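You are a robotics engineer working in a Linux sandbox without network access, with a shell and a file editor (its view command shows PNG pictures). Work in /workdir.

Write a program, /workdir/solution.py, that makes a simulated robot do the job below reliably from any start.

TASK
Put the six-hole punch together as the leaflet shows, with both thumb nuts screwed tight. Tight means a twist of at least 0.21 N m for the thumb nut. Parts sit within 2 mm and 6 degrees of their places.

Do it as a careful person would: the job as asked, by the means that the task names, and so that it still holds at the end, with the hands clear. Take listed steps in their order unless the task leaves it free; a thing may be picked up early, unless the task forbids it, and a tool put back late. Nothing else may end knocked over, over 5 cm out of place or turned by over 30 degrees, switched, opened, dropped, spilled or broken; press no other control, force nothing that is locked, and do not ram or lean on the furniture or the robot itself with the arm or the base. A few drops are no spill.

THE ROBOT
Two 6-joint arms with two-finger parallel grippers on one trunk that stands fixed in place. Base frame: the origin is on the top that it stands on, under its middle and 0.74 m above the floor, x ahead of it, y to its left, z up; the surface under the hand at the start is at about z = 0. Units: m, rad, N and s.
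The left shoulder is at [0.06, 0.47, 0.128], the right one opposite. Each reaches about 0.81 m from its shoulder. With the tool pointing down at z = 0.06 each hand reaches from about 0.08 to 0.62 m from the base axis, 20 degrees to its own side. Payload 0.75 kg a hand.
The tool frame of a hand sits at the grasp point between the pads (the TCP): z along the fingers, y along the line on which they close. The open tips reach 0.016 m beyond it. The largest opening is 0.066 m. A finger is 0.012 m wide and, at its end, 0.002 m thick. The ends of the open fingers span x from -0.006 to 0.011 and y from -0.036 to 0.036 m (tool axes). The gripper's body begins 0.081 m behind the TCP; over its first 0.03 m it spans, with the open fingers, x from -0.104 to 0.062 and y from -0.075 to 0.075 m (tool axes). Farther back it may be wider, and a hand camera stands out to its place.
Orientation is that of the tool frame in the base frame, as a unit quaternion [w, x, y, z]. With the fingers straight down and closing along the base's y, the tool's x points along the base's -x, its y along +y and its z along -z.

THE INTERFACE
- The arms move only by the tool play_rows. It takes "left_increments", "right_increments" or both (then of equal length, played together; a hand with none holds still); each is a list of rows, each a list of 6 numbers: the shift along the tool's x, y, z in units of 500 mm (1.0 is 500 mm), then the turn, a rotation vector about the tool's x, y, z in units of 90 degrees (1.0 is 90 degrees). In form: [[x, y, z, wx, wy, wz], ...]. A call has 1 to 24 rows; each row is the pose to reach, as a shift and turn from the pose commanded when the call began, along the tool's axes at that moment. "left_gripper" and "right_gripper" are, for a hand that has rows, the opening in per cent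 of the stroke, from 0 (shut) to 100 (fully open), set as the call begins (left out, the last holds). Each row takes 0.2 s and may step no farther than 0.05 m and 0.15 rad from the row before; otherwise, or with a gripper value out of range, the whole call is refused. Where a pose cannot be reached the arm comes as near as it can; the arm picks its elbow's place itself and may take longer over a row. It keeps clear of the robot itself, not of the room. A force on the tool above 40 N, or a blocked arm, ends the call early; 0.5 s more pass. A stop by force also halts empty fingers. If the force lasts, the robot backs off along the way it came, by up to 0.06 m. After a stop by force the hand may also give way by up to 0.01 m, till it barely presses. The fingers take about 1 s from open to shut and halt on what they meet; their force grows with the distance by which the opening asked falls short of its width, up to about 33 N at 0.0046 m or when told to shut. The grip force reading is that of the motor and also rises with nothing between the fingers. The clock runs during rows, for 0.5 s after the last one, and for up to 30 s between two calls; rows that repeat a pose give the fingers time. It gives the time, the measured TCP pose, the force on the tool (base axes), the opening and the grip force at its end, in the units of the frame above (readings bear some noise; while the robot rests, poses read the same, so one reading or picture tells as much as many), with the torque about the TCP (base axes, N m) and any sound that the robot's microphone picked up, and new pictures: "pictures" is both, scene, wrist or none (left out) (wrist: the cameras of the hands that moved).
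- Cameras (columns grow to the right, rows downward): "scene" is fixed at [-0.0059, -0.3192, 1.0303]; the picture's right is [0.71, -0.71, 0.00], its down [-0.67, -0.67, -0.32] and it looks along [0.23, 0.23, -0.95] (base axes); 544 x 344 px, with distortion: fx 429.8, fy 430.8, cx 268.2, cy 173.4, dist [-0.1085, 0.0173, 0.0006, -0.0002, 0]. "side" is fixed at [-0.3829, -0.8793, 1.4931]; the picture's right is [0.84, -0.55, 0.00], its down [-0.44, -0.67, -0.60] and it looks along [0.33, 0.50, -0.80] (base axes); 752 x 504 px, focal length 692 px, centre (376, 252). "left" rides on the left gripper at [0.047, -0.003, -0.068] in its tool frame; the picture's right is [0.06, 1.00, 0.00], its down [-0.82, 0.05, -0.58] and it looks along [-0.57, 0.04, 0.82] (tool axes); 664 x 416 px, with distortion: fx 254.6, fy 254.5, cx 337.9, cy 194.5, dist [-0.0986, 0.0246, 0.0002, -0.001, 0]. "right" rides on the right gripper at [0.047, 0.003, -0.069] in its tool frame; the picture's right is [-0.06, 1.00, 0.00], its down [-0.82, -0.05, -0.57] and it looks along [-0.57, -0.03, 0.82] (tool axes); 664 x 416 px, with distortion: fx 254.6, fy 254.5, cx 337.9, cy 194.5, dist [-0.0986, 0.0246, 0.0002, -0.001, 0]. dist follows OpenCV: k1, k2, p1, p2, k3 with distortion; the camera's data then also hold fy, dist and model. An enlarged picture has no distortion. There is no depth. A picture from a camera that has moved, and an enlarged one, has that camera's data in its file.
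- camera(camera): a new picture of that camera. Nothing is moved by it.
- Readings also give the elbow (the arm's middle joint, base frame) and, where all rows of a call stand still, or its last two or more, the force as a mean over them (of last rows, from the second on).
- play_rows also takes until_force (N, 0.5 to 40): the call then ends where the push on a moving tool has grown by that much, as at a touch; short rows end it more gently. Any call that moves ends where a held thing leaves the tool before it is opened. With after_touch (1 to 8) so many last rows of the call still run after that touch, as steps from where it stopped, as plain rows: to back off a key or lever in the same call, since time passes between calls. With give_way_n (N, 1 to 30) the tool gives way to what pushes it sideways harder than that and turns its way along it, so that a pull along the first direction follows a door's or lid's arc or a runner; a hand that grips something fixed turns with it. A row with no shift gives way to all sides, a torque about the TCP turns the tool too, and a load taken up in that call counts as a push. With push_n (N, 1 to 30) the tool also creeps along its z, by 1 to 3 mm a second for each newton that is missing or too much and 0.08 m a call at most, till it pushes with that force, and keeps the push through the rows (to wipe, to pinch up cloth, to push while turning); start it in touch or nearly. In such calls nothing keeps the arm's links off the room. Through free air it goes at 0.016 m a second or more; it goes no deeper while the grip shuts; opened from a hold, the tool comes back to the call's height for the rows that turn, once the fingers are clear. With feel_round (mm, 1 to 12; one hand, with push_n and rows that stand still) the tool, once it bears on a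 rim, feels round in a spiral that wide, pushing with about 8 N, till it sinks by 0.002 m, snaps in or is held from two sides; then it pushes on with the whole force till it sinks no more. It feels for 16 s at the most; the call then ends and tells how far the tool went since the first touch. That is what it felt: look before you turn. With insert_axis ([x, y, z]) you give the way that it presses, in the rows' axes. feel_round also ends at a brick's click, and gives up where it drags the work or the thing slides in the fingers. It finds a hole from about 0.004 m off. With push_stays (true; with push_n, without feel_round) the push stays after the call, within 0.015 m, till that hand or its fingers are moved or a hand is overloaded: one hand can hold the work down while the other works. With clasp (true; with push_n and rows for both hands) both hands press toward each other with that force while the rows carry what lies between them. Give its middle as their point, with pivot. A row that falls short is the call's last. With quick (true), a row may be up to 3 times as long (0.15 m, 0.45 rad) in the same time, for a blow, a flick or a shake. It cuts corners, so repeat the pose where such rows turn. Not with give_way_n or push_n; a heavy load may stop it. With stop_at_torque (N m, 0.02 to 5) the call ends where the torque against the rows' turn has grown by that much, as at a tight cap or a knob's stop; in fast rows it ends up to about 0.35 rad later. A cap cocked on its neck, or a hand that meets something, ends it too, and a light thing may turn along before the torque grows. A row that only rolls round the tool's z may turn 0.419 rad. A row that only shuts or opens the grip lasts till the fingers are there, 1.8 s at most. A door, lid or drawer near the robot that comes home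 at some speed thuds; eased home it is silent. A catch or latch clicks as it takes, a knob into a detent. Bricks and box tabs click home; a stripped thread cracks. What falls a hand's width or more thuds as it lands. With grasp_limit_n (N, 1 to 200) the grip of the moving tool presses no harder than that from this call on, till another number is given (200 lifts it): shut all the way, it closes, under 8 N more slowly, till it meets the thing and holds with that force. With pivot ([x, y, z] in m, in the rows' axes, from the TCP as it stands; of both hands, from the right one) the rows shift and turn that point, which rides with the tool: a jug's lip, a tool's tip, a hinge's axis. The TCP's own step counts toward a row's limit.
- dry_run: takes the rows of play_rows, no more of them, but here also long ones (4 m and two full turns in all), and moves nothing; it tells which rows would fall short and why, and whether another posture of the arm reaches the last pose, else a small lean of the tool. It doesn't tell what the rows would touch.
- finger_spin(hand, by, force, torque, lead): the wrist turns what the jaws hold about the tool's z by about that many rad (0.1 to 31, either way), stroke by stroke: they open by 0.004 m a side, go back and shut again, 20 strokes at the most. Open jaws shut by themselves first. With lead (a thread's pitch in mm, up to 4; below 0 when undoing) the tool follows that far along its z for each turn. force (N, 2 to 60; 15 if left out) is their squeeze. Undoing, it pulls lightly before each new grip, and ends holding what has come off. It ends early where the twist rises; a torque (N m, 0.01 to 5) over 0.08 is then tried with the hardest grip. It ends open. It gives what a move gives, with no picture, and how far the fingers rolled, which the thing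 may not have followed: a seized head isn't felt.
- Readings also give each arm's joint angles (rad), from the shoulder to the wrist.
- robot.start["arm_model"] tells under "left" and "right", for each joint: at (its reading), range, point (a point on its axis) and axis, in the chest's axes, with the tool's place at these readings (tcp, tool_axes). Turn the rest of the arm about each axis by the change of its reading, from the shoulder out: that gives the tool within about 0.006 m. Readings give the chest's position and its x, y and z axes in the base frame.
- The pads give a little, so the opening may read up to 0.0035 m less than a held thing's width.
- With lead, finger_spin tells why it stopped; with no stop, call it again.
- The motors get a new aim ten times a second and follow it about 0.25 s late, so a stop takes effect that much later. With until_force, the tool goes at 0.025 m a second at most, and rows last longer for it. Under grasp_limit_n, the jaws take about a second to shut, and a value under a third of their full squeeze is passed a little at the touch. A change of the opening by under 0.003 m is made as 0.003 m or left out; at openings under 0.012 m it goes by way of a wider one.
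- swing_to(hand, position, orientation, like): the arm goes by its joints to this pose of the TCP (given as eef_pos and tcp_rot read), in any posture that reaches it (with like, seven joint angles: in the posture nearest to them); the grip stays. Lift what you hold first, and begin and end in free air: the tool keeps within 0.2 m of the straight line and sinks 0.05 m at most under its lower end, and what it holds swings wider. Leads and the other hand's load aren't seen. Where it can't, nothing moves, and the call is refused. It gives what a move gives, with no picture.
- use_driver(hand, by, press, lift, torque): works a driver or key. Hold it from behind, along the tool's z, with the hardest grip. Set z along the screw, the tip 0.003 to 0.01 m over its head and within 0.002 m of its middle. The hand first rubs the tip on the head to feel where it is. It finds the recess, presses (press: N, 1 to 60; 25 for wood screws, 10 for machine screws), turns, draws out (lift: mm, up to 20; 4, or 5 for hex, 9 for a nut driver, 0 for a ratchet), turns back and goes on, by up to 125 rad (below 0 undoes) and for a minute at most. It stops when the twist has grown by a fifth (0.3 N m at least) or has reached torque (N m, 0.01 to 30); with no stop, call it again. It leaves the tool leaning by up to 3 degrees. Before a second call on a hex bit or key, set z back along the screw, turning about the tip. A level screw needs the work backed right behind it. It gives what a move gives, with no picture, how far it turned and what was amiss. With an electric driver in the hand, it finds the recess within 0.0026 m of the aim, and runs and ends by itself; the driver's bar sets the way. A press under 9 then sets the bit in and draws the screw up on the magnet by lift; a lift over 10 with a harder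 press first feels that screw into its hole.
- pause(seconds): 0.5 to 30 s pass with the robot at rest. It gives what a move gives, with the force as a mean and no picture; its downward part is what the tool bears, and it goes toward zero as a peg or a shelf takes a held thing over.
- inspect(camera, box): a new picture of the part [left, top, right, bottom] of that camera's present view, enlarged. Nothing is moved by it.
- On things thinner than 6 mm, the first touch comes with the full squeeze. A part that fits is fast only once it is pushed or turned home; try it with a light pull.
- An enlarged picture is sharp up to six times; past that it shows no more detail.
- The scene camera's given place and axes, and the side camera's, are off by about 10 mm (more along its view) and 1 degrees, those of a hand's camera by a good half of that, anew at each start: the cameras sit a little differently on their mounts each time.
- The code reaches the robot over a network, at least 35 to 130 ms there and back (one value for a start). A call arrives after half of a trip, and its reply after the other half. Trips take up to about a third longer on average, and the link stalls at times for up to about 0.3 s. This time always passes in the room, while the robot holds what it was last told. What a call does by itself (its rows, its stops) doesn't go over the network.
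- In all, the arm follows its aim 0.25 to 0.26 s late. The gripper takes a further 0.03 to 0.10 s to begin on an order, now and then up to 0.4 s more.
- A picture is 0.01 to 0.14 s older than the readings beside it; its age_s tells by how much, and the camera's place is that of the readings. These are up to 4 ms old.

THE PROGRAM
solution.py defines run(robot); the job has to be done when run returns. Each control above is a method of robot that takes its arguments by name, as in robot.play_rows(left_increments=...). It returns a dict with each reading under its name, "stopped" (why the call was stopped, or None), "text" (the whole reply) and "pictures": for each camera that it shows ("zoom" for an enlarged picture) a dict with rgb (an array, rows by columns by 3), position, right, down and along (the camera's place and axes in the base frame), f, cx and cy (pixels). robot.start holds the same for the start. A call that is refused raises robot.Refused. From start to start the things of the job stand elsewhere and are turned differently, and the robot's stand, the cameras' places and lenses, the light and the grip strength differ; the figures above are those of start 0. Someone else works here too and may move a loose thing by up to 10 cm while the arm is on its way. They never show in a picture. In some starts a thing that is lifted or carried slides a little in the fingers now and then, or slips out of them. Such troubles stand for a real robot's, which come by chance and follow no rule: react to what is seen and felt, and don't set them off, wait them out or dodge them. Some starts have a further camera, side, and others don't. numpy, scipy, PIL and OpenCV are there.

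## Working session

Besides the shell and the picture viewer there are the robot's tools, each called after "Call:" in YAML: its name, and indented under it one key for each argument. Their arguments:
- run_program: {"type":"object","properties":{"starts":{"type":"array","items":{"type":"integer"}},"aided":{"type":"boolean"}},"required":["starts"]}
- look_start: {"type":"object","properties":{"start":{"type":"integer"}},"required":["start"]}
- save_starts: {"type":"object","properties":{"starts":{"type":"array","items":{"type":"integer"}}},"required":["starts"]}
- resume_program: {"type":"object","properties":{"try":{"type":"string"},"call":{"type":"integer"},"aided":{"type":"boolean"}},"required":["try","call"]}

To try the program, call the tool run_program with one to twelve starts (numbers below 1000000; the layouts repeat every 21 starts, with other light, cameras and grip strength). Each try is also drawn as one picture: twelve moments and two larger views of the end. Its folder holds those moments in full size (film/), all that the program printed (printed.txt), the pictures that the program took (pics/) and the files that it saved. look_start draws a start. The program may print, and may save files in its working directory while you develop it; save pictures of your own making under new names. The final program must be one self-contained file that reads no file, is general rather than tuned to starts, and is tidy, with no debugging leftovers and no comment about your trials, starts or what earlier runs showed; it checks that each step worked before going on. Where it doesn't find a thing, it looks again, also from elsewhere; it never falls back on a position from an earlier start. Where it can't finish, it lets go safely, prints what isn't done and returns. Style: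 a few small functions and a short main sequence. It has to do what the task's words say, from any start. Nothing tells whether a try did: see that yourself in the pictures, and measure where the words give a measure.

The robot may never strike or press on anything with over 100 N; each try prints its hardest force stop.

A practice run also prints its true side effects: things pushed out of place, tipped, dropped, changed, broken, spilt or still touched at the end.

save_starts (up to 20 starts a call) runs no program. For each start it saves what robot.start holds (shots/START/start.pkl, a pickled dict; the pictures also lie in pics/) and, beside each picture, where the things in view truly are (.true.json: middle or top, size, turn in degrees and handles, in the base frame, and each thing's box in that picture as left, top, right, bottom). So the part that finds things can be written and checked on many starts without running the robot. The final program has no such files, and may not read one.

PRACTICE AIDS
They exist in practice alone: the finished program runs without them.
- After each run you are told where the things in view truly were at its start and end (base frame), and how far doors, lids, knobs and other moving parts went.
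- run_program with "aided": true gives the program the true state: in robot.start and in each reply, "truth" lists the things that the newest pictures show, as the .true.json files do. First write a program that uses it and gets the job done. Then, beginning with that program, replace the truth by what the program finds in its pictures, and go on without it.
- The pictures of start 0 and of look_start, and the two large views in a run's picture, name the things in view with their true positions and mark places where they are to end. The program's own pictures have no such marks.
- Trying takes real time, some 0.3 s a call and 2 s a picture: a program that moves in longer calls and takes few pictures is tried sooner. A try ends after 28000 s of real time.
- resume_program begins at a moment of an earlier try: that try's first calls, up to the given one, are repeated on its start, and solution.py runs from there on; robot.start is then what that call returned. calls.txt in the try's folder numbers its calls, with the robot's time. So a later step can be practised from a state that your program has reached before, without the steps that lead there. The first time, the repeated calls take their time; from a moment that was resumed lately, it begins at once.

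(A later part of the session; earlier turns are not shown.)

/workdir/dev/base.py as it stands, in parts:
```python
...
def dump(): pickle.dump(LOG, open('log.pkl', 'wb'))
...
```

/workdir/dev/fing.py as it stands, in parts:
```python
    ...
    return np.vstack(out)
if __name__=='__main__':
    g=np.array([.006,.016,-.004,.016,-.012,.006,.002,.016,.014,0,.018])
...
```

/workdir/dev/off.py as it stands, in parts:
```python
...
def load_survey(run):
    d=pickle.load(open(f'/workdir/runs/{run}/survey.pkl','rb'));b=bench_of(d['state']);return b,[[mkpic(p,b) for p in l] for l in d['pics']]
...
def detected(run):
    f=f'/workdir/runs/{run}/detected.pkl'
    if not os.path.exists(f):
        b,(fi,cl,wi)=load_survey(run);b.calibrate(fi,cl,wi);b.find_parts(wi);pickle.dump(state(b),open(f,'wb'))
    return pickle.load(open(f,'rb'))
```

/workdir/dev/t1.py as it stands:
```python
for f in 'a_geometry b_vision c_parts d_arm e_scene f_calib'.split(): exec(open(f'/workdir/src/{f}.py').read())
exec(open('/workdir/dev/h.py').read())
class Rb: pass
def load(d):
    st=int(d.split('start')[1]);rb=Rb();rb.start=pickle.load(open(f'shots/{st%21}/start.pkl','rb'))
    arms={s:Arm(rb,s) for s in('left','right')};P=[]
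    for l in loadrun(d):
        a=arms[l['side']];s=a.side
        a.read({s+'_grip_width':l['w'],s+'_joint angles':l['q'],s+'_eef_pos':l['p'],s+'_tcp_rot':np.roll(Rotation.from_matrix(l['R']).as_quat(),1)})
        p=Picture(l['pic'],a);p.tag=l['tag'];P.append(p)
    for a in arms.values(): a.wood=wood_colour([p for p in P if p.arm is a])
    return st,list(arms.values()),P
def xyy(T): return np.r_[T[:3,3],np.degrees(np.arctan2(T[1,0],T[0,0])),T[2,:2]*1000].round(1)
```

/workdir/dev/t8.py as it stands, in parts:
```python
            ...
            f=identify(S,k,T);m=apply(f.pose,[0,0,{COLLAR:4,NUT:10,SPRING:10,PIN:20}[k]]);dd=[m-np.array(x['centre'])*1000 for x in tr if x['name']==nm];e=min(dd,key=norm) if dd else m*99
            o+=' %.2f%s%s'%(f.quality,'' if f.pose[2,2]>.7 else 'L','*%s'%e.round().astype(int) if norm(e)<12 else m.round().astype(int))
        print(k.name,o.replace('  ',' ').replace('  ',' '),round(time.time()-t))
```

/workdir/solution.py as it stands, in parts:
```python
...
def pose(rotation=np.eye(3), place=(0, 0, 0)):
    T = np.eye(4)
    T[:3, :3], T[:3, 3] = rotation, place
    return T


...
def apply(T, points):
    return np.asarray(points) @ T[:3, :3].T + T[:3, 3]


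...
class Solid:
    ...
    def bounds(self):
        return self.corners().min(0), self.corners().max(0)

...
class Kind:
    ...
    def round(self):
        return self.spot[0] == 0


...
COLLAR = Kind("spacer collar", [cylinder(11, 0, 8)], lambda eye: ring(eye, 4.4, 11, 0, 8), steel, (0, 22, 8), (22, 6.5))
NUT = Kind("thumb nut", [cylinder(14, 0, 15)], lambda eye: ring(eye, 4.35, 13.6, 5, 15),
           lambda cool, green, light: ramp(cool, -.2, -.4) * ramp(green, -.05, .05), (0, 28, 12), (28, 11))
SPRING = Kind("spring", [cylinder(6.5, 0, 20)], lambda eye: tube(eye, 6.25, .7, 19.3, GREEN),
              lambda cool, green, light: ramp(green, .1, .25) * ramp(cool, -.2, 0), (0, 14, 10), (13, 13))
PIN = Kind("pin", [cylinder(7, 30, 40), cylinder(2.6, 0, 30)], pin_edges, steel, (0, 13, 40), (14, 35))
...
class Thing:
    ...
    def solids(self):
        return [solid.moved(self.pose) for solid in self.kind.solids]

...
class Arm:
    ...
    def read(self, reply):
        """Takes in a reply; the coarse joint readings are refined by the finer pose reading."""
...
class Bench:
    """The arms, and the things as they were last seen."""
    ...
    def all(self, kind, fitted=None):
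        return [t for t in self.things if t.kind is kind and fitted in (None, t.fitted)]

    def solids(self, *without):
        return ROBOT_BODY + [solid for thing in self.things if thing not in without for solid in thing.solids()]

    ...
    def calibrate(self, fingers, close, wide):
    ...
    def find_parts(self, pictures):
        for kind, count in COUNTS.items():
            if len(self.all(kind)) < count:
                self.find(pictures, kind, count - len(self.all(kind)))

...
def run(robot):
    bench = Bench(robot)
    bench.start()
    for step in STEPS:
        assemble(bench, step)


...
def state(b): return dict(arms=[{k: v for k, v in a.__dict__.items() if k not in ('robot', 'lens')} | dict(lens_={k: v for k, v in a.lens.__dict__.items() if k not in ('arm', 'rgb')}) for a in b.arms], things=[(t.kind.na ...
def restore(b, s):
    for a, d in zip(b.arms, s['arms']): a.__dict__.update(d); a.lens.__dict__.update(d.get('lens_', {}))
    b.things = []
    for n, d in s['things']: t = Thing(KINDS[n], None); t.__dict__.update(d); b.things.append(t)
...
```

```bash
cd /workdir; cat src/h_bench.py src/i_job.py
```

```text
# ---------------------------------------------------------------- the bench and what is on it

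# Tool poses of the left arm, mirrored for the right one: x, y, z, yaw, pitch and roll, the last three in degrees.
PARKED = (300, 380, 250, 30, 0, 0)
SURVEY_VIEWS = [(290, 360, 270, 90, 25, 0), (220, 170, 270, 90, 25, 0), (210, 130, 250, 90, 0, 0), (110, 200, 270, 0, 25, 0),
                (370, 200, 250, 0, -15, 0), (330, 190, 250, 0, 0, 0), (280, 130, 270, 0, 25, 0)]
CALIBRATION_VIEWS = [(230, 40, 160, 0, 10, 0), (300, 80, 160, -50, 20, 0), (250, 20, 150, -90, 0, 10), (200, 60, 140, -30, -15, -15),
                     (300, 70, 140, 20, 5, 15), (270, 110, 150, 60, 0, -10), (250, 60, 140, 100, -10, 0), (270, 80, 160, 150, 5, -15)]
HALVES, FINGERTIPS = ((0, 0, 350, 219), (314, 0, 664, 219)), (182, 70, 494, 265)
COUNTS = {DIE: 1, GUIDE: 1, PRESS: 1, COLLAR: 2, NUT: 2, SPRING: 6, PIN: 6}


def view_pose(arm, view):
    x, y, z, yaw, pitch, roll = view
    return downward((x, y * arm.sign, z), *np.radians([-yaw * arm.sign, pitch, -roll * arm.sign]))


class Bench:
    """The arms, and the things as they were last seen."""

    def __init__(self, robot):
        self.arms = [Arm(robot, "left"), Arm(robot, "right")]
        self.things = []

    def all(self, kind, fitted=None):
        return [t for t in self.things if t.kind is kind and fitted in (None, t.fitted)]

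    def solids(self, *without):
        return ROBOT_BODY + [solid for thing in self.things if thing not in without for solid in thing.solids()]

    def surface(self, step):
        """A grid over the table that rises over the boards."""
        grid = table_grid(step)
        for solid in (s for t in self.all(PEG_BOARD) + self.all(PIN_BLOCK) for s in t.solids()[:2]):
            grid[solid.distance(grid * [1, 1, 0] + 3 * Z) < 0, 2] = 2 * solid.half[2]
        return grid

    def travel(self, arm, T, held=None, opening=None):
        """Takes the tool to a pose by a clear way, with the other arm parked."""
        other = self.arms[arm is self.arms[0]]
        if not other.parked:
            other.parked = True
            self.park(other)
        self.move(arm, T, held, opening)
        arm.parked = False

    def park(self, arm):
        self.move(arm, view_pose(arm, PARKED))
        arm.parked = True

    def move(self, arm, T, held=None, opening=None):
        goal, balls = arm.joints(T), gripper_balls(max(arm.opening, opening or 0))
        if not np.isfinite(goal).all():
            raise Setback("a pose is out of reach")
        if held:
            points = apply(inv(arm.tool(arm.q)), held.corners())
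            balls = np.vstack([balls, np.c_[points, np.zeros(len(points))]])
        other = self.arms[arm is self.arms[0]]
        hand = cylinder(120, 20, 400).moved(shift(*other.tool(other.q)[:3, 3]))
        waypoints = route(arm, goal, balls, self.solids(held) + [hand])
        grip = held and inv(arm.tool(arm.q)) @ held.pose
        arm.follow([q for last, q in zip([arm.q, *waypoints], waypoints) if q is goal or abs(q - last).max() > .01], opening=opening)
        if held:
            held.pose = arm.tool(arm.q) @ grip

    def survey(self, arm):
        pictures = []
        for view in SURVEY_VIEWS:
            self.travel(arm, view_pose(arm, view), opening=66)
            pictures += [arm.zoom(half) for half in HALVES]
        return pictures

    def start(self):
        """Looks the bench over, calibrates both arms on the foot and the bars, and finds the parts."""
        for arm in self.arms:
            arm.swing(arm.joints(view_pose(arm, PARKED)))
            arm.parked = True
        wide, close, fingers = [], [], []
        for arm in self.arms:
            for view, opening in zip(SURVEY_VIEWS, (24, 45, 62)):
                self.travel(arm, view_pose(arm, view), opening=opening)
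                fingers.append(arm.zoom(FINGERTIPS))
            wide += self.survey(arm)
            arm.wood = wood_colour([picture for picture in wide if picture.arm is arm])
            for view in CALIBRATION_VIEWS:
                self.travel(arm, view_pose(arm, view))
                close.append(arm.look())
        self.calibrate(fingers, close, wide)
        self.find_parts(wide)

    def look_again(self):
        """Finds all loose parts anew."""
        pictures = [picture for arm in sorted(self.arms, key=lambda arm: arm.parked) for picture in self.survey(arm)]
        self.things = [thing for thing in self.things if thing.fitted or thing.kind not in COUNTS]
        self.find_parts(pictures)

    def calibrate(self, fingers, close, wide):
        calibration = Calibration(self.arms, candidates(close, FOOT, table_grid(4), 1))
        for picture in fingers:
            calibration.sight(picture, lambda eye: finger_edges(picture.opening))
            calibration.adjust()
        for picture in close:
            calibration.sight(picture, FOOT.edges, 0)
            calibration.adjust()
        self.things = [Thing(FOOT, calibration.poses[0], True)]
        for kind in (PIN_BLOCK, PEG_BOARD, LEAFLET, GUIDE, DIE, PRESS):
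            self.find(wide + close, kind, 1)
        marks = [thing for thing in self.things if thing.kind in (FOOT, DIE, GUIDE, PRESS, PIN_BLOCK)]
        calibration.poses = [thing.pose for thing in marks]
        calibration.adjust()
        calibration.sightings = [s for s in calibration.sightings if s[1] is None]
        for (k, thing), picture in product(enumerate(marks), close + wide):
            edges = Edges(picture, thing.kind.edges, thing.pose, picture.mask(picture.fingers()))
            if len(edges.uv) > .7 * edges.hidden:
                calibration.sight(picture, thing.kind.edges, k)
        calibration.adjust()
        for thing, T in zip(marks, calibration.poses):
            thing.pose = T

    def find(self, pictures, kind, count):
        """Adds the likeliest things of a kind that the pictures show where nothing else is known to be."""
        known = self.solids()

        def vacant(T):
            return T[2, 3] > -5 and all(solid.distance(T[:3, 3] + Z * max(kind.spot[2], 4)) > 0 for solid in known)

        guesses = candidates(pictures, kind, self.surface(1.5) if kind.round else table_grid(4), count + (12 if kind.round else 4))
        fits = []
        for T in guesses:
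            if sum(f.quality > .7 for f in fits) < count and vacant(T):
                fits.append(identify(pictures, kind, T))
        fits = sorted((f for f in fits if f.quality > .35 and vacant(f.pose)), key=lambda f: -f.quality)
        self.things += [Thing(kind, f.pose) for f in fits[:count]]

    def find_parts(self, pictures):
        for kind, count in COUNTS.items():
            if len(self.all(kind)) < count:
                self.find(pictures, kind, count - len(self.all(kind)))

    def measure(self, pictures, thing, covariance):
        """Fits a thing where it is expected, leaving out what higher things hide."""
        level = thing.solids()[0].bounds[1][2] - 3
        corners = [s.corners() for other in self.things if other is not thing and other.kind is not LEAFLET
                   for s in other.solids() if s.bounds[1][2] > level and s.bounds[0][2] < pictures[0].camera()[2, 3]]
        return fit_kind(pictures, thing.kind, thing.pose, covariance,
                        hidden_by=lambda p: p.fingers() + [apply(inv(p.camera()), c) for c in corners])


# ---------------------------------------------------------------- the job

@dataclass
class Step:
    """Where parts of one kind go; the heights are those of their undersides, in the base part's frame."""
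    kind: Kind
    base: Kind
    places: tuple
    clear: float   # above this the part is free to move sideways
    rims: tuple    # edges on which it can catch
    seat: float


STEPS = [Step(DIE, FOOT, (0,), 58, (58, 43), 16), Step(COLLAR, FOOT, STUDS, 58, (58, 43), 22),
         Step(GUIDE, FOOT, (0,), 58, (58, 43), 30), Step(NUT, FOOT, STUDS, 58, (58,), 44),
         Step(SPRING, GUIDE, PUNCHES, 14, (14,), 11), Step(PIN, GUIDE, PUNCHES, 31, (11,), 1),
         Step(PRESS, GUIDE, (0,), 59, (59,), 41)]
HOVER = 32


@dataclass
class Plan:
    arm: Arm
    part: Thing
    pick: np.ndarray   # the part's pose, turned so that the grasp suits it
    grasp: np.ndarray
    seat: np.ndarray   # the part's final pose in the base part's frame
    opening: float


def empty_places(bench, step):
    base = bench.all(step.base)[0].pose
    taken = [apply(inv(base), part.pose[:3, 3])[0] for part in bench.all(step.kind, fitted=True)]
    return [x for x in step.places if all(abs(x - other) > 9 for other in taken)]


def make_plan(bench, step, part):
    """The arm, grasp and place that leave the most room both where the part is and where it goes."""
    kind, base, solids = step.kind, bench.all(step.base)[0].pose, bench.solids(part)
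    pitches = np.radians(range(-30, 31, 10) if part.upright else [45, 50, 55, 60])
    openings = [(kind.grip[0] + spare, gripper_balls(kind.grip[0] + spare), bonus) for spare, bonus in ((12, 0), (7, -1))]
    released, empty = gripper_balls(kind.grip[0] + 4), empty_places(bench, step)
    outermost = {min(empty), max(empty)} - {x for x in empty if any(other / (x or 1) > 1 for other in empty)}
    plans = []
    for arm, pitch in product(bench.arms, [0] if kind is NUT else pitches):
        G = grasp(kind, pitch)
        picks = [(merit(arm, part.pose @ S @ G, HOVER, balls, solids) + bonus, part.pose @ S, opening)
                 for S in symmetries(kind, part.upright) for opening, balls, bonus in openings]
        value, pick, opening = max(picks, key=lambda option: option[0])
        if value > -np.inf:
            for seat in (shift(x, 0, step.seat) @ S for x in outermost for S in symmetries(kind)):
                total = value + merit(arm, base @ seat @ G, step.clear - step.seat + 15, released, solids) - max(2 * pitch, -8 * pitch)
                plans.append((total, Plan(arm, part, pick, G, seat, opening)))
    total, plan = max(plans, key=lambda option: option[0], default=(-np.inf, None))
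    note("merit", total)  # DEV
    if total < -25:
        raise Setback(f"no hand can take the {kind.name} where it is")
    return plan


def picture_of(arm, part):
    return arm.look(part.corners() if part.kind.round else None)


def fetch(bench, plan):
    """Looks at the part from close by, grips it and lifts it."""
    arm, part, kind = plan.arm, plan.part, plan.part.kind
    part.pose = plan.pick
    bench.travel(arm, shift(z=HOVER) @ part.pose @ plan.grasp, opening=plan.opening)
    if not kind.round:
        doubt = spread(3, 3, 1.5, .002, .01, .01)
    else:
        doubt = spread(3, 3, .3 if kind is PIN else 1, .002, .002, .001) if part.upright else spread(1, 3, 3, .15, .02, .001)
    found = bench.measure([picture_of(arm, part)], part, doubt)
    if found.quality < .4:
        raise Setback(f"the {kind.name} is not where it was")
    part.pose = plan.pick = found.pose
    T = part.pose @ plan.grasp
    arm.glide(shift(z=14) @ T, 12)
    arm.glide(T)
    arm.settle(T, (.8, .8, 1, .015, .015, .015))
    arm.grip(0)
    if abs(arm.opening - kind.grip[0] + 1) > 3.5:
        raise Setback(f"the fingers missed the {kind.name}")
    held = inv(arm.tool(arm.q)) @ part.pose
    held[1, 3] = 0
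    arm.glide(shift(z=HOVER) @ T)
    part.pose = arm.tool(arm.q) @ held


class Fitting:
    """Brings a held part to its seat."""

    def __init__(self, bench, step, plan):
        self.bench, self.step, self.seat = bench, step, plan.seat
        self.arm, self.part, self.kind = plan.arm, plan.part, step.kind
        self.base = bench.all(step.base)[0].pose
        self.held = inv(self.arm.tool(self.arm.q)) @ self.part.pose

    def tool_at(self, height):
        return self.base @ shift(z=height - self.step.seat) @ self.seat @ inv(self.held)

    def see_part(self, picture):
        """Measures how the part sits in the fingers."""
        tool = self.arm.tool(self.arm.q)
        self.part.pose = tool @ self.held
        for scale in (1, 9):
            doubt = scale * spread(1.5, .3, 1.5, .005, .03, .0003 if self.kind.round else .01)
            found = self.bench.measure([picture], self.part, doubt)
            if found.quality > .55:
                break
        if found.quality < .3:
            raise Setback(f"the {self.kind.name} has slipped")
        self.part.pose, self.held = found.pose, inv(tool) @ found.pose

    def see_base(self, picture):
        base = self.bench.all(self.step.base)[0]
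        found = self.bench.measure([picture], base, spread(2, 2, 1, .003, .003, .01))
        if found.quality < .4:
            raise Setback(f"the {base.kind.name} is not where it was")
        self.base = found.pose
        change = base.pose @ twist(untwist(inv(base.pose) @ found.pose) * [1, 1, 0, 0, 0, 1]) @ inv(base.pose)
        for thing in self.bench.things:
            if thing.fitted:
                thing.pose = change @ thing.pose

    def height(self):
        """That of the part's underside, at the higher end of a bar."""
        if not self.kind.round:
            self.see_part(self.arm.look())
        T = inv(self.base) @ self.arm.tool(self.arm.q) @ self.held
        note("  at", xyy(inv(self.seat) @ T) + [0, 0, self.step.seat, 0, 0, 0], self.arm.robot.last[self.arm.side + "_wrist_force"])  # DEV
        return T[2, 3] + abs(T[2, 0]) * (self.kind.spot[0] / 2 - 15) * (not self.kind.round)

    def aim(self):
        arm, rim = self.arm, self.step.rims[0]
        whole = arm.look()
        self.part.pose = arm.tool(arm.q) @ self.held
        self.see_part(picture_of(arm, self.part) if self.kind.round else whole)
        self.see_base(whole)
        arm.glide(self.tool_at(rim + 4))
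        tolerances = (.3, .3, 1, .02, .02, .05) if self.kind.round else (.4, .4, 1, .008, .008, .0025)
        arm.settle(self.tool_at(rim), tolerances, self.held[:3, 3], hovering=True)
        above = (inv(self.base) @ arm.tool(arm.q) @ self.held)[2, 3] - rim
        arm.follow([arm.dipped(above + 4)], step=3)

    def work_past(self, rim):
        """Sways the part, more and more, under a light push till it has passed a rim."""
        for swing in (.012, .02, .03, None):
            if self.height() < rim - 1.8:
                return True
            if swing:
                self.arm.sway(self.arm.joints(self.tool_at(rim - 4.5)), swing * np.array([1, 1, .6 * (not self.kind.round)]))
        return False

    def lower(self):
        arm, step = self.arm, self.step
        self.aim()
        if self.kind is NUT:
            return self.height() < step.rims[0] + 1
        for rim in step.rims:
            if rim < step.rims[0]:
                arm.glide(self.tool_at(rim - 3.5), 4)
            if not self.work_past(rim):
                return False
        if step.seat < step.rims[-1] - 4:
            arm.glide(self.tool_at(step.seat - .5), 4)
        return self.work_past(step.seat + 4)

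    def insert(self):
        above = self.step.clear + 14
        self.bench.travel(self.arm, self.tool_at(above), held=self.part)
        for _ in range(4):
            if self.lower():
                return
            self.arm.glide(self.tool_at(above), 5)
        raise Setback(f"the {self.kind.name} does not go in")

    def screw(self):
        arm = self.arm
        for _ in range(6):
            reply = arm.spin(by=18, lead=1.25, force=15, torque=.4)
            note("spin", reply["text"][:1500])  # DEV
            self.part.pose = arm.tool(arm.q) @ self.held
            found = self.bench.measure([picture_of(arm, self.part)], self.part, spread(1, 1, 3, .01, .01, .001))
            note("nut", xyy(inv(self.base) @ found.pose), xyy(inv(self.base) @ arm.tool(arm.q)))  # DEV
            height = (inv(self.base) @ found.pose)[2, 3]
            if height < self.step.seat + 1 and "twist" in reply["text"]:
                return
            arm.glide(self.tool_at(height))
            arm.settle(self.tool_at(height), (.5, .5, 1, .015, .015, .05))

    def release(self):
        """Lets go, draws back and checks that the part sits in its place."""
        arm, part = self.arm, self.part
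        arm.grip(self.kind.grip[0] + 5)
        part.pose = self.base @ self.seat
        arm.glide(shift(z=30) @ arm.tool(arm.q))
        found = self.bench.measure([picture_of(arm, part)], part, spread(1, 1, 2, .02, .02, .005))
        part.pose, part.fitted = self.bench.all(self.step.base)[0].pose @ self.seat, True


def assemble(bench, step):
    while empty_places(bench, step):
        part = min(bench.all(step.kind, fitted=False), key=lambda p: p.upright)
        plan = make_plan(bench, step, part)
        fetch(bench, plan)
        fitting = Fitting(bench, step, plan)
        fitting.insert()
        if step.kind is NUT:
            fitting.screw()
        fitting.release()


def run(robot):
    bench = Bench(robot)
    bench.start()
    for step in STEPS:
        assemble(bench, step)
```

```bash
cd /workdir; cat dev/wrap.py dev/fake.py dev/off.py dev/res.py build.py l.sh m.py ed.py; nproc; free -g
```

```text
# ================================================================ DEV WRAPPER
import pickle, time, traceback, os, sys
np.set_printoptions(precision=2, suppress=True, linewidth=200)
CALLS, PICS, FITS = [0], [], []
def note(*a):
    with open('log.txt', 'a') as f: print('%4d' % CALLS[0], *[round(float(x), 2) if isinstance(x, float) else x for x in a], file=f)
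def xyy(T): return np.r_[T[:3, 3], np.degrees(np.arctan2(T[1, 0], T[0, 0])), T[2, :2] * 1000].round(1)
def tw6(T): return (untwist(T) * [1, 1, 1, 1e3, 1e3, 1e3]).round(2)
class Spy:
    def __init__(s, robot): s.__dict__['r'] = robot; s.__dict__['last'] = None
    def __getattr__(s, k):
        v = getattr(s.r, k)
        if k in ('start', 'Refused'): return v
        def call(**a):
            CALLS[0] += 1; r = v(**a)
            if 'time' in r: s.__dict__['last'] = r
            extra = [l for l in r['text'].split('\n') if l.strip() and not l.startswith(('left', 'right', 'chest', 'time', 'stops so far')) and 'joints allow' not in l]
            if k not in ('camera', 'inspect', 'dry_run') and (extra or r.get('stopped')): note('  !', k, r.get('stopped'), str(extra)[:420])
            return r
        return call
_pinit = Picture.__init__
def _pi(s, data, arm):
    _pinit(s, data, arm); s.call = CALLS[0]
Picture.__init__ = _pi
def draw(pic, model, T, hidden_by=None, im=None):
    im = pic.rgb[:, :, ::-1].copy() if im is None else im
    free = pic.mask((hidden_by or Picture.fingers)(pic)); e = Edges(pic, model, T, free)
    for c in cv2.findContours(free, cv2.RETR_LIST, cv2.CHAIN_APPROX_SIMPLE)[0]: cv2.polylines(im, [c], True, (255, 255, 0))
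    if len(e.uv):
        o, f = e.offsets(pic.linear(), round(2 * np.median(e.tolerance))); o = o / e.tolerance
        for a, oo, ff in zip(e.uv, o, f): cv2.circle(im, tuple(np.rint(a * 8).astype(int)), 10, (0, 255, 0) if ff and abs(oo) < 1 else (0, 0, 255), -1, cv2.LINE_AA, 3)
    return im
KINDS = {k.name: k for k in list(globals().values()) if isinstance(k, Kind)}
def state(b): return dict(arms=[{k: v for k, v in a.__dict__.items() if k not in ('robot', 'lens')} | dict(lens_={k: v for k, v in a.lens.__dict__.items() if k not in ('arm', 'rgb')}) for a in b.arms], things=[(t.kind.name, {k: v for k, v in t.__dict__.items() if k != 'kind'}) for t in b.things], call=CALLS[0])
def restore(b, s):
    for a, d in zip(b.arms, s['arms']): a.__dict__.update(d); a.lens.__dict__.update(d.get('lens_', {}))
    b.things = []
    for n, d in s['things']: t = Thing(KINDS[n], None); t.__dict__.update(d); b.things.append(t)
def picdata(p): return {k: v for k, v in p.__dict__.items() if k not in ('arm', 'rgb')} | dict(side=p.arm.side, png=cv2.imencode('.png', p.rgb)[1])
def wrap(owner, name):
    def deco(f):
        old = owner[name] if isinstance(owner, dict) else getattr(owner, name)
        def new(*a, **k): return f(old, *a, **k)
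        owner.__setitem__(name, new) if isinstance(owner, dict) else setattr(owner, name, new)
    return deco
G = globals(); LASTFIT = []
@wrap(G, 'fit')
def _(old, pictures, model, guess, cov, hidden_by=Picture.fingers, **k):
    LASTFIT[:] = model, hidden_by
    return old(pictures, model, guess, cov, hidden_by, **k)
@wrap(Bench, 'measure')
def _(old, b, pictures, thing, cov, *a, **k):
    f = old(b, pictures, thing, cov, *a, **k); n = '%04d_%s' % (pictures[0].call, thing.kind.name.split()[0])
    note('  fit', thing.kind.name, 'q', f.quality, tw6(inv(thing.pose) @ f.pose)); os.makedirs('fits', exist_ok=True)
    cv2.imwrite('fits/%s.jpg' % n, draw(pictures[0], LASTFIT[0], f.pose, LASTFIT[1]), [1, 93])
    pickle.dump(dict(state=state(b), pics=[picdata(p) for p in pictures], thing=b.things.index(thing), cov=cov, pose=f.pose, quality=f.quality), open('fits/%s.pkl' % n, 'wb'))
    return f
@wrap(Bench, 'calibrate')
def _(old, b, *P):
    pickle.dump(dict(state=state(b), pics=[[picdata(p) for p in l] for l in P]), open('survey.pkl', 'wb')); t = time.time(); old(b, *P)
    for a in b.arms: note('cal', a.side, a.errors * np.where(ERROR_SIGMAS < 1, 1000, 1), round(time.time() - t))
@wrap(Bench, 'find_parts')
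def _(old, b, *a, **k):
    old(b, *a, **k)
    for kn in KINDS: note(' ', kn, *[str(xyy(t.pose)[:3 if t.kind.round else 4].round().astype(int)) + 'L' * (not t.upright) + 'F' * t.fitted for t in b.things if t.kind.name == kn])
@wrap(Arm, 'settle')
def _(old, a, T, tol, point=PINCH, hovering=False):
    c = CALLS[0]; r = old(a, T, tol, point, hovering); N = a.tool(a.q)
    if hovering: N = a.tool(a.dipped(apply(N, point)[2] - apply(T, point)[2]))
    note('  settle', CALLS[0] - c, apply(N, point) - apply(T, point), tw6(N @ inv(T))[3:].round()); return r
@wrap(Arm, 'play')
def _(old, a, commands, opening=None, step=40, **k):
    q0, c0 = a.q, a.command
    try: return old(a, commands, opening, step, **k)
    finally:
        with open('moves.pkl', 'ab') as f: pickle.dump((CALLS[0], a.side, q0, c0, [q for x, y in zip([c0, *commands], commands) for q in between(x, y, step)], a.q, a.opening, a.robot.last['time']), f)
@wrap(Arm, 'grip')
def _(old, a, o, **k):
    r = old(a, o, **k); note('  grip', o, a.opening, a.robot.last[a.side + '_gripper_force']); return r
@wrap(G, 'make_plan')
def _(old, b, step, *a):
    checkpoint(b)
    if STOP and STOP(b, step): raise SystemExit
    t = time.time(); p = old(b, step, *a)
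    note('PLAN', step.kind.name, p.arm.side, 'pick', xyy(p.pick)[:4], 'pitch', round(np.degrees(np.arcsin(-p.grasp[0, 2]))), 'seat', xyy(p.seat)[[0, 3]], 'open', p.opening, '%.0fs' % (time.time() - t)); return p
def key(r): return '%.2f_%.4f_%.4f' % (r['time'], r['left_eef_pos'][0], r['right_eef_pos'][0])
def checkpoint(b):
    os.makedirs('/workdir/states', exist_ok=True); r = b.arms[0].robot.pause(seconds=.5)
    for a in b.arms: a.read(r)
    pickle.dump(state(b), open('/workdir/states/%s.pkl' % key(r), 'wb')); pickle.dump(state(b), open('state_%04d.pkl' % CALLS[0], 'wb')); note('CHECKPOINT', r['time'])
@wrap(Bench, 'start')
def _(old, b):
    r = b.arms[0].robot
    if r.start['time'] == 0: return old(b)
    s = pickle.load(open('/workdir/states/%s.pkl' % key(r.start), 'rb')); restore(b, s); CALLS[0] = s['call']
@wrap(Arm, '__init__')
def _(old, a, robot, side):
    if robot.start['time'] and side not in robot.start.get('pictures', {}):
        robot.start.setdefault('pictures', {})[side] = pickle.load(open('/workdir/shots/0/start.pkl', 'rb'))['pictures'][side]
    old(a, robot, side)
@wrap(G, 'run')
def _(old, robot):
    try: old(Spy(robot))
    except SystemExit: pass
    except Exception: note(traceback.format_exc()); print(traceback.format_exc()[-300:])
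    note('END')
# offline smoke test with a kinematic fake robot: fake.py run [run...]
exec(open('/workdir/solution.py').read());exec(open('/workdir/dev/off.py').read())
D='/workdir/v/fake_'+os.path.basename(sys.argv[1]);os.makedirs(D,exist_ok=True);os.chdir(D)
class Fake(R0):
    class Refused(Exception): pass
    t=1.;rows=0
    def reply(s):
        r=dict(time=s.t,stopped=None,text='the twist rose',pictures={})
        for a in s.b.arms:
            q=s.q[a.side];T=a.shoulder@chain(q)[-1]
            r.update({a.side+'_'+k:v for k,v in dict(eef_pos=T[:3,3]/1000,tcp_rot=np.roll(Rotation.from_matrix(T[:3,:3]).as_quat(),1),grip_width=s.w[a.side]/1000,gripper_force=0,wrist_force=[0,0,0],moment=[0,0,0]).items()})
            r[a.side+'_joint angles']=np.insert(q*[-a.sign,1,1,-a.sign,1,-a.sign],2,0)
        return r
    def goto(s,side,c):
        assert np.isfinite(c).all(),'unreachable row'
        sag,fr=slack(c);s.q[side]=np.clip(s.q[side],c+sag-fr,c+sag+fr);s.c[side]=c
    def play_rows(s,**k):
        for a in s.b.arms:
            rows=k.get(a.side+'_increments')
            if rows:
                assert len(rows)<=24;T0=chain(s.c[a.side])[-1];last=np.eye(4)
                for r in rows:
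                    D=twist(np.array(r)*ROW_UNITS);d=untwist(inv(last)@D);last=D
                    assert norm(d[:3])<50 and norm(d[3:])<.15
                    s.goto(a.side,inverse_kinematics(T0@D));s.t+=.2
                g=k.get(a.side+'_gripper')
                if g is not None:
                    p=apply(a.tool(s.q[a.side]),PINCH);near=[t for t in s.b.things if t.kind.grip and norm(apply(t.pose,Z*t.kind.grip[1])-p)<5]
                    s.w[a.side]=max(g*.66,near[0].kind.grip[0]-1 if near else 0)
        s.t+=.5;return s.reply()
    def swing_to(s,hand,like,**k):
        a=s.b.arms[hand=='right'];s.goto(hand,np.delete(like,2)*[-a.sign,1,1,-a.sign,1,-a.sign]);s.t+=1;return s.reply()
    def pause(s,seconds): s.t+=seconds;return s.reply()
    def finger_spin(s,hand,by,lead=0,**k):
        a=s.b.arms[hand=='right'];T=a.tool(s.q[hand]);T[2,3]=max(64,T[2,3]-by/6.28*lead);s.q[hand]=a.joints(T);s.w[hand]=36;return s.reply()
    def camera(s,camera): return dict(text='',pictures={camera:R0.start['pictures'][camera]})
    def inspect(s,camera,box): return dict(text='',pictures=dict(zoom=R0.start['pictures'][camera]))
    def dry_run(s,**k): return dict(text='every row is in reach')
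S=[detected(r) if not r.endswith('.pkl') else pickle.load(open(r,'rb')) for r in sys.argv[1:]]
Bench.measure=lambda b,p,t,*a,**k:Fit(t.pose,np.eye(6),.9)
checkpoint=lambda b:0
for s in S:
    r=Fake();b=r.b=bench_of(s,Spy(r));r.q={a.side:a.q for a in b.arms};r.c={a.side:a.command for a in b.arms};r.w={a.side:a.opening for a in b.arms}
    Bench.start=lambda b:0;Bench.__new__=lambda c,*a:b;init=Bench.__init__;Bench.__init__=lambda *a:None
    open('log.txt','w');t=time.time();CALLS[0]=0;run(r);Bench.__init__=init;Bench.__new__=lambda c,*a:object.__new__(c)
    L=open('log.txt').read().split('\n');print('time',round(r.t),'calls',CALLS[0],'cpu',round(time.time()-t))
    if os.environ.get('V'): print('\n'.join(l for l in L if 'PLAN' in l or 'merit' in l))
    else: print(' '.join(l.split()[-1] for l in L if 'merit' in l))
# offline helpers; exec after solution.py (dev build)
import glob,json
def mkpic(d,b):
    p=Picture.__new__(Picture);p.__dict__.update(d);p.rgb=cv2.imdecode(d['png'],1);p.arm=b.arms[d['side']=='right'];return p
class R0:
    start=pickle.load(open('/workdir/shots/0/start.pkl','rb'))
def bench_of(s,robot=None):
    b=Bench(robot or R0());restore(b,s);return b
def load_survey(run):
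    d=pickle.load(open(f'/workdir/runs/{run}/survey.pkl','rb'));b=bench_of(d['state']);return b,[[mkpic(p,b) for p in l] for l in d['pics']]
def load_fit(f):
    d=pickle.load(open(f,'rb'));b=bench_of(d['state']);return b,[mkpic(p,b) for p in d['pics']],b.things[d['thing']],d
def detected(run):
    f=f'/workdir/runs/{run}/detected.pkl'
    if not os.path.exists(f):
        b,(fi,cl,wi)=load_survey(run);b.calibrate(fi,cl,wi);b.find_parts(wi);pickle.dump(state(b),open(f,'wb'))
    return pickle.load(open(f,'rb'))
# residuals per edge group; exec after solution+off
def groups(files,G,cov=None,prep=None,out=None,dz=0,reach=None):
    model=lambda eye:np.vstack([g(eye) for g in G.values()]);rows=[];ims=[]
    for f in files:
        b,P,t,d=load_fit(f);p=P[0];T0=t.pose@shift(z=dz)
        level=t.solids()[0].bounds[1][2]-3
        corners=[s.corners() for o in b.things if o is not t and o.kind is not LEAFLET for s in o.solids() if s.bounds[1][2]>level and s.bounds[0][2]<p.camera()[2,3]]
        hid=lambda p:p.fingers()+[apply(inv(p.camera()),c) for c in corners]
        pp=prep(p) if prep else p
        F=fit([pp],model,T0,d['cov'] if cov is None else cov,hid);free=p.mask(hid(p));r=[]
        for g in G.values():
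            try: e=Edges(pp,g,F.pose,free)
            except Exception: e=None
            if e is None or len(e.uv)<3: r.append('     -     ');continue
            o,ok=e.offsets(pp.linear(),round(3*np.median(e.tolerance)));o=o*.08/(e.tolerance-1)
            r.append('%5.2f(%3d%%)'%(np.median(o[ok]) if ok.any() else 9,100*np.mean(ok&(abs(o/.08*(e.tolerance-1))<e.tolerance))))
        print(f.split('/')[-3][4:].replace('start',''),f.split('/')[-1][:4],'q%.2f'%F.quality,*r,tw6(inv(T0)@F.pose)[:5].round(1),'z%.1f'%F.pose[2,3])
        ims.append(draw(p,model,F.pose,hid))
    print(list(G))
    if out:
        ims=[cv2.resize(i,(531,333),interpolation=cv2.INTER_AREA) for i in ims[:9]];ims+=[0*ims[0]]*(-len(ims)%3)
        cv2.imwrite('/workdir/v/a.png',np.vstack([np.hstack(ims[i:i+3]) for i in range(0,len(ims),3)]))
import sys,glob,re
src=''.join(open(f).read() for f in sorted(glob.glob('/workdir/src/*.py')))
if sys.argv[1:]==['final']:
    src=''.join(l for l in src.splitlines(True) if not l.rstrip().endswith('# DEV'))
else:
    o=dict(RESUME='None',STOP='None');o.update(a.split('=',1) for a in sys.argv[1:])
    src+=open('/workdir/dev/wrap.py').read()+''.join(f'{k} = {v}\n' for k,v in o.items())
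compile(src,'solution.py','exec');open('/workdir/solution.py','w').write(src)
#!/bin/bash
# l.sh run from to : compact log
awk -v a=${2:-90} -v b=${3:-99999} '$1+0>=a && $1+0<=b && $1 ~ /^[0-9]+$/' /workdir/runs/$1/log.txt | grep -v -E ' err |CHECK|merit|spin time' | sed -E 's/ +/ /g;s/\[ /[/g;s/ \]/]/g' | cut -c1-${W:-200}
#!/usr/bin/env python3
# montage: m.py cols scale files...
import sys,cv2,numpy as np,os
cols,k=int(sys.argv[1]),float(sys.argv[2]);F=sys.argv[3:];w,h=int(664*k),int(416*k);ims=[]
for f in F:
    im=cv2.resize(cv2.imread(f),(w,h),interpolation=cv2.INTER_AREA if k<1 else cv2.INTER_CUBIC)
    p=f.split('/');cv2.putText(im,(p[1][4:].replace('start','') if len(p)>2 else '')+' '+os.path.basename(f)[:-4],(3,12),0,.45,(0,255,255),1,cv2.LINE_AA);ims.append(im)
ims+=[np.zeros((h,w,3),np.uint8)]*(-len(ims)%cols)
cv2.imwrite('/workdir/v/a.png',np.vstack([np.hstack(ims[i:i+cols]) for i in range(0,len(ims),cols)]))
def sub(f,a,b):
    f='/workdir/'+f;s=open(f).read(); assert s.count(a)==1,(f,a,s.count(a)); open(f,'w').write(s.replace(a,b))
def cut(f,a,b,new):
    f='/workdir/'+f;s=open(f).read(); i=s.index(a); j=s.index(b,i) if b else len(s); open(f,'w').write(s[:i]+new+s[j:])
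2
               total        used        free      shared  buff/cache   available
Mem:               3           0           3           0           0           3
Swap:              0           0           0
```

```bash
cd /workdir; cat dev/e6.py dev/t9.py; ls runs/010_start5 runs/009_start16; ls shots/16 shots/16/pics; python3 -c "
import json;d=json.load(open('shots/16/pics/000_scene.true.json'));print(type(d));print(json.dumps(d)[:1500])"
```

```text
def run(robot):
    L, R = Arm(robot, 'left'), Arm(robot, 'right')
    for A in (L, R): A.swing(*vpose(A.side, .3, .38, .25, 30, 0))
    for A in (R, L):
        for g in (35, 100):
            A.go(A.cp, grip=g, hold=4); A.shot('gripz%d' % g, [182, 70, 494, 265])
        for v in SURVEY[::-1]:
            travel(A, ik(A.side, *vpose(A.side, *v)))
            A.shot('survey', [0, 0, 350, 219]); A.shot('survey', [314, 0, 664, 219])
        for v in CALIB:
            travel(A, ik(A.side, *vpose(A.side, *v))); A.shot('view')
        travel(A, ik(A.side, *vpose(A.side, .3, .38, .25, 30, 0)))
    for l in LOG: l['pic'].pop('rgb')
    dump()
exec(open('dev/t1.py').read())
def crop(p,m,T,r=30,k=4):
    c=p.pixels(apply(inv(p.camera())@T,[0,0,8.]));e=Edges(p,m,T,p.mask(p.fingers()));M=np.float32([[k,0,-(c[0]-r)*k],[0,k,-(c[1]-r)*k]]);im=cv2.warpAffine(p.rgb[:,:,::-1].copy(),M,(2*r*k,2*r*k),flags=cv2.INTER_CUBIC)
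    if len(e.uv):
      o,f=e.offsets(p.linear(),2)
      for a,oo,ff in zip(e.uv,o,f): cv2.circle(im,tuple(np.rint((a-c+r)*k).astype(int)),1,(255,255,0) if ff and abs(oo)<1 else (0,0,255),-1)
    return im
ims=[]
for d in ('runs/008_start3','runs/008_start16'):
    st,arms,P=load(d);er,poses=pickle.load(open(f'dev/cal{st}.pkl','rb'))
    for a,e in zip(arms,er):a.errors=e
    S=[p for p in P if p.tag=='survey'];g=table_grid(1.5)
    print([(xyy(f.pose),f.quality) for f in [identify(S,LEAFLET,T) for T in candidates(S,LEAFLET,table_grid(4),4)]])
    for k,n in((NUT,2),(SPRING,3)):
        for T in candidates(S,k,g,n):
            f=identify(S,k,T);print(k.name,xyy(f.pose),f.quality)
            for p in best_views(S,k,T,2):
                ims.append(crop(p,k.edges,f.pose))
                if k is SPRING: ims.append(crop(p.coils_filled(),k.edges,f.pose))
grid(ims,8,'v/a.png')
runs/009_start16:
cal.pkl
calls.txt
film
film.png
fits
log.txt
pics
printed.txt
solution.py
state_116.pkl
state_143.pkl
state_177.pkl
state_209.pkl
state_90.pkl
survey.pkl

runs/010_start5:
calls.txt
detected.pkl
film
film.png
log.txt
moves.pkl
pics
printed.txt
solution.py
survey.pkl
shots/16:
pics
start.pkl

shots/16/pics:
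000_left.json
000_left.png
000_left.true.json
000_right.json
000_right.png
000_right.true.json
000_scene.json
000_scene.png
000_scene.true.json
000_side.json
000_side.png
000_side.true.json
<class 'dict'>
{"time_s": 0.0, "things": [{"name": "punch foot", "centre": [0.187, -0.042, 0.029], "size": [0.31, 0.086, 0.058], "yaw": -92.0, "tilt": 0, "foot_top_z": [0.0, 0.058], "box": [230, 158, 308, 245]}, {"name": "die plate", "centre": [0.282, -0.066, 0.015], "size": [0.284, 0.03, 0.006], "yaw": -89.0, "tilt": 0, "foot_top_z": [0.012, 0.018], "box": [220, 147, 274, 216]}, {"name": "guide bar", "centre": [0.33, -0.154, 0.041], "size": [0.284, 0.03, 0.059], "yaw": 91.0, "tilt": 5, "foot_top_z": [0.0, 0.082], "box": [221, 127, 273, 186]}, {"name": "press bar", "centre": [0.395, -0.065, 0.03], "size": [0.19, 0.04, 0.035], "yaw": -89.0, "tilt": 0, "foot_top_z": [0.012, 0.047], "box": [196, 144, 236, 189]}, {"name": "punch spring", "centre": [0.434, 0.154, 0.01], "size": [0.013, 0.013, 0.02], "yaw": -96.0, "tilt": 0, "foot_top_z": [0.0, 0.02]}, {"name": "punch spring", "centre": [0.463, -0.007, 0.01], "size": [0.013, 0.013, 0.02], "yaw": 176.0, "tilt": 0, "foot_top_z": [0.0, 0.02]}, {"name": "punch spring", "centre": [0.345, 0.179, 0.01], "size": [0.013, 0.013, 0.02], "yaw": 108.0, "tilt": 0, "foot_top_z": [0.0, 0.02]}, {"name": "punch spring", "centre": [0.018, 0.193, 0.01], "size": [0.013, 0.013, 0.02], "yaw": -117.0, "tilt": 0, "foot_top_z": [0.0, 0.02], "box": [284, 288, 290, 295]}, {"name": "punch spring", "centre": [0.099, 0.214, 0.01], "size": [0.013, 0.013, 0.02], "yaw": -115.0, "tilt": 0, "foot_top_z": [0.0, 0.02], "box": [251, 280, 257, 287]}, {"name": "punch spring", "centre": 
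```

View /workdir/start0/pics/000_side.png

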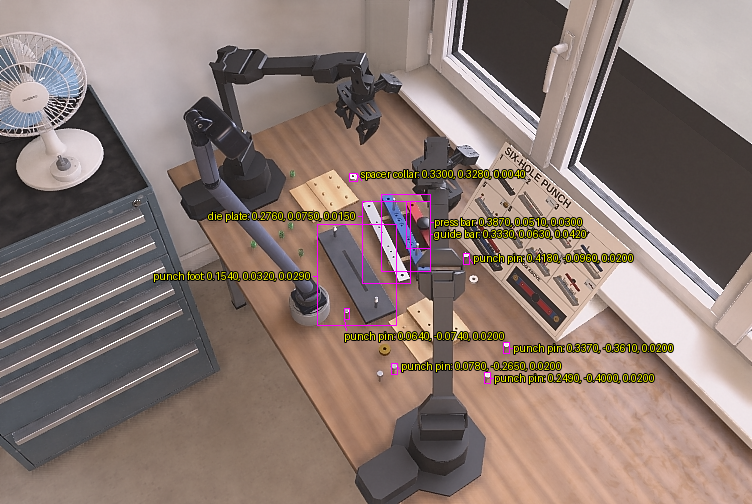

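```bash
cd /workdir; cat > dev/det.py <<'EOF'
# det.py run... : detection vs truth (recalibrates unless cal2.pkl is cached)
exec(open('/workdir/solution.py').read());exec(open('/workdir/dev/off.py').read())
os.chdir('/workdir/v');note=lambda *a:0
def truth(st):
    T=[]
    for f in glob.glob(f'/workdir/shots/{st%21}/pics/*.true.json'):
        for t in json.load(open(f))['things']:
            if not any(t['name']==o['name'] and t['centre']==o['centre'] for o in T): T.append(t)
    return T
Q={}
_id=identify
def identify(P,k,T):
    f=_id(P,k,T);Q[f.pose.tobytes()]=f.quality;ALL.append((k.name,f));return f
def calibrated(r):
    b,(fi,cl,wi)=load_survey(r);f=f'/workdir/runs/{r}/cal2.pkl'
    if os.path.exists(f) and not os.environ.get('RE'): restore(b,pickle.load(open(f,'rb')))
    else: Bench.calibrate(b,fi,cl,wi);pickle.dump(state(b),open(f,'wb'))
    return b,fi,cl,wi
ALL=[]
if __name__=='__main__':
  for r in sys.argv[1:]:
    os.makedirs('/workdir/v/det_'+r,exist_ok=True);os.chdir('/workdir/v/det_'+r)
    t0=time.time();b,fi,cl,wi=calibrated(r);ALL=[];t1=time.time();b.find_parts(wi);pickle.dump(state(b),open(f'/workdir/runs/{r}/detected.pkl','wb'))
    TR=truth(int(r.split('start')[1]));print('==',r,'%.0fs %.0fs'%(t1-t0,time.time()-t1))
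    for k in (COLLAR,NUT,SPRING,PIN):
        tr=[np.array(t['centre'])*1000 for t in TR if k.name in t['name']];out=[]
        for t in b.all(k):
            c=apply(t.pose,Z*t.kind.solids[0].bounds[1][2]/2);e=min([c-x for x in tr],key=norm,default=np.full(3,99))
            out.append('%.2f%s%s'%(Q[t.pose.tobytes()],'' if t.upright else 'L',str(e.round().astype(int)).replace(' ',',').replace(',,',',') if norm(e)<15 else '@%d,%d,%d'%tuple(t.pose[:3,3])))
        miss=[x for x in tr if all(norm(x[:2]-apply(t.pose,Z*t.kind.solids[0].bounds[1][2]/2)[:2])>10 for t in b.all(k))]
        rej=[f.quality for n,f in ALL if n==k.name and all(f.pose is not t.pose for t in b.things)]
        print(' ',k.name[-6:],*out,'MISS %s'%miss if miss else '','rej %.2f'%max(rej) if rej else '')
EOF
export OMP_NUM_THREADS=1; python3 build.py; (python3 dev/det.py 009_start0 009_start3 009_start9 009_start16 010_start0 > v/d1.txt 2>&1 & python3 dev/det.py 010_start1 010_start2 010_start5 010_start7 010_start10 > v/d2.txt 2>&1; wait); cat v/d1.txt v/d2.txt
```

```text
== 009_start0 16s 7s
  collar 0.93@402,-152,2 0.93[-5,0,1]  
  mb nut 0.92@29,92,0 0.82@92,-205,-1  
  spring 0.93[-4,-2,1] 0.91[-5,-2,0] 0.83[-4,-2,1] 0.83[-6,-1,0] 0.81[-4,-2,1] 0.58[-2,2,0]  
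  pin 0.78[,1,-1,1] 0.70[1,0,1] 0.66@39,-265,0 0.64[-2,1,2] 0.64[,1,-1,1] 0.61[-2,-1,0]  rej 0.33
== 009_start3 15s 7s
  collar 0.84@16,-292,2 0.82[1,1,2]  
  mb nut 0.92@306,415,0 0.89@309,-218,0  
  spring 0.89[,1,-1,-2] 0.88[0,1,1] 0.87[,0,-1,-1] 0.86[,0,-1,0] 0.73[-1,-2,-1] 0.43L[1,0,0]  
  pin 0.77[-3,-1,1] 0.77[-3,-1,1] 0.76[-2,1,2] 0.69[-2,0,1] 0.68@341,-292,0 0.65[-1,1,2]  rej 0.40
== 009_start9 15s 7s
  collar 0.93@187,-227,7 0.85[-5,5,-1]  
  mb nut 0.93@385,-186,3 0.87@108,244,5  
  spring 0.94[-4,6,-3] 0.94[-4,4,1] 0.94[0,5,1] 0.89[-3,5,0] 0.89[-7,6,0] 0.72[-3,8,1]  
  pin 0.77[4,2,1] 0.76@348,-331,1 0.74[3,5,1] 0.71[3,0,1] 0.70[2,6,2] 0.64[5,3,3]  rej 0.37
== 009_start16 14s 7s
  collar 0.91[-4,-2,0] 0.89@81,-265,1  
  mb nut 0.91@272,361,-1 0.89@16,-122,0  
  spring 0.94[-3,-3,2] 0.94[-3,-2,1] 0.85[-2,-2,-3] 0.78[-4,-2,0] 0.76[-2,-3,-3] 0.72[-4,-2,-1]  
  pin 0.81@76,-134,1 0.77[-4,-2,1] 0.75[-3,-2,1] 0.73[-3,-2,1] 0.61[-4,-2,0] 0.41@-50,-27,0 MISS [array([ 318., -365.,    5.])] rej 0.31
== 010_start0 16s 7s
  collar 0.92@403,-152,1 0.92[-5,-1,2]  
  mb nut 0.91@30,92,0 0.90@92,-205,0  
  spring 0.94[-4,-2,1] 0.93[-3,-3,2] 0.88[-3,-3,1] 0.86[-3,-2,1] 0.84[-5,-2,0] 0.59[-2,1,0]  
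  pin 0.78[,1,-1,1] 0.73[,1,-2,1] 0.72[-2,1,1] 0.68@39,-265,-1 0.68[,0,-1,1] 0.66[-2,-2,0]  rej 0.31
== 010_start1 17s 9s
  collar 0.96@78,-211,0 0.93[,7,-4,0]  
  mb nut 0.93@372,-230,1 0.89@277,414,0  
  spring 0.91[,6,-2,1] 0.90[,5,-4,-1] 0.81[,4,-1,0] 0.69[,9,-5,-3] 0.63[,4,-5,0] 0.56[,4,-5,0]  
  pin 0.78[,1,-1,-1] 0.73@368,-163,1 0.72[,3,-1,1] 0.67[,3,-3,-1] 0.66[,2,-5,1] 0.59[,3,-4,0]  rej 0.41
== 010_start2 16s 7s
  collar 0.92[0,1,0] 0.89@314,-191,1  
  mb nut 0.91@185,-366,-1 0.90@368,213,1  
  spring 0.94[1,1,0] 0.94[0,1,0] 0.89[2,0,1] 0.88[-1,0,-1] 0.84[0,0,0] 0.80[1,0,1]  
  pin 0.87[-2,0,3] 0.81[-1,0,2] 0.78@102,-68,0 0.78[-1,0,0] 0.77[-1,1,2] 0.68[-1,-1,0]  rej 0.27
== 010_start5 17s 7s
  collar 0.90[-6,3,2] 0.83@51,-148,0  
  mb nut 0.89@358,-267,0 0.85@213,434,0  
  spring 0.86[-6,3,1] 0.83[-5,-2,0] 0.83[-6,1,2] 0.80[-4,-1,0] 0.77[-6,2,1] 0.71[-6,3,0]  
  pin 0.71[,1,-1,1] 0.71@357,-339,0 0.68[-2,3,1] 0.68[0,1,0] 0.65[-3,3,2] 0.57[-2,2,-1]  rej 0.30
== 010_start7 15s 6s
  collar 0.93[-1,2,1] 0.88@155,-370,0  
  mb nut 0.91@407,-243,3 0.87@-13,173,0  
  spring 0.93[-1,2,-1] 0.92[-2,1,1] 0.91[-2,1,1] 0.88[-2,2,-1] 0.83[-2,-1,2] 0.78[,0,1,-2]  
  pin 0.74[-2,1,2] 0.69[0,2,1] 0.68[-1,1,0] 0.64@49,-83,0 0.64[0,0,1] 0.64[1,0,1]  rej 0.47
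== 010_start10 15s 7s
  collar 0.91[,4,-5,0] 0.88@93,-177,1  
  mb nut 0.92@340,248,0 0.91@373,-185,0  
  spring 0.94[,6,-1,2] 0.86[,7,-1,1] 0.80[,6,-5,-1] 0.76[,6,-4,-3] 0.70[,6,-4,-1] 0.45[,5,-7,1]  
  pin 0.75[,1,-1,1] 0.73[,2,-4,1] 0.68[,0,-3,2] 0.67@160,-118,0 0.66[-1,-4,1] 0.56[,1,-4,0]  rej 0.41
```

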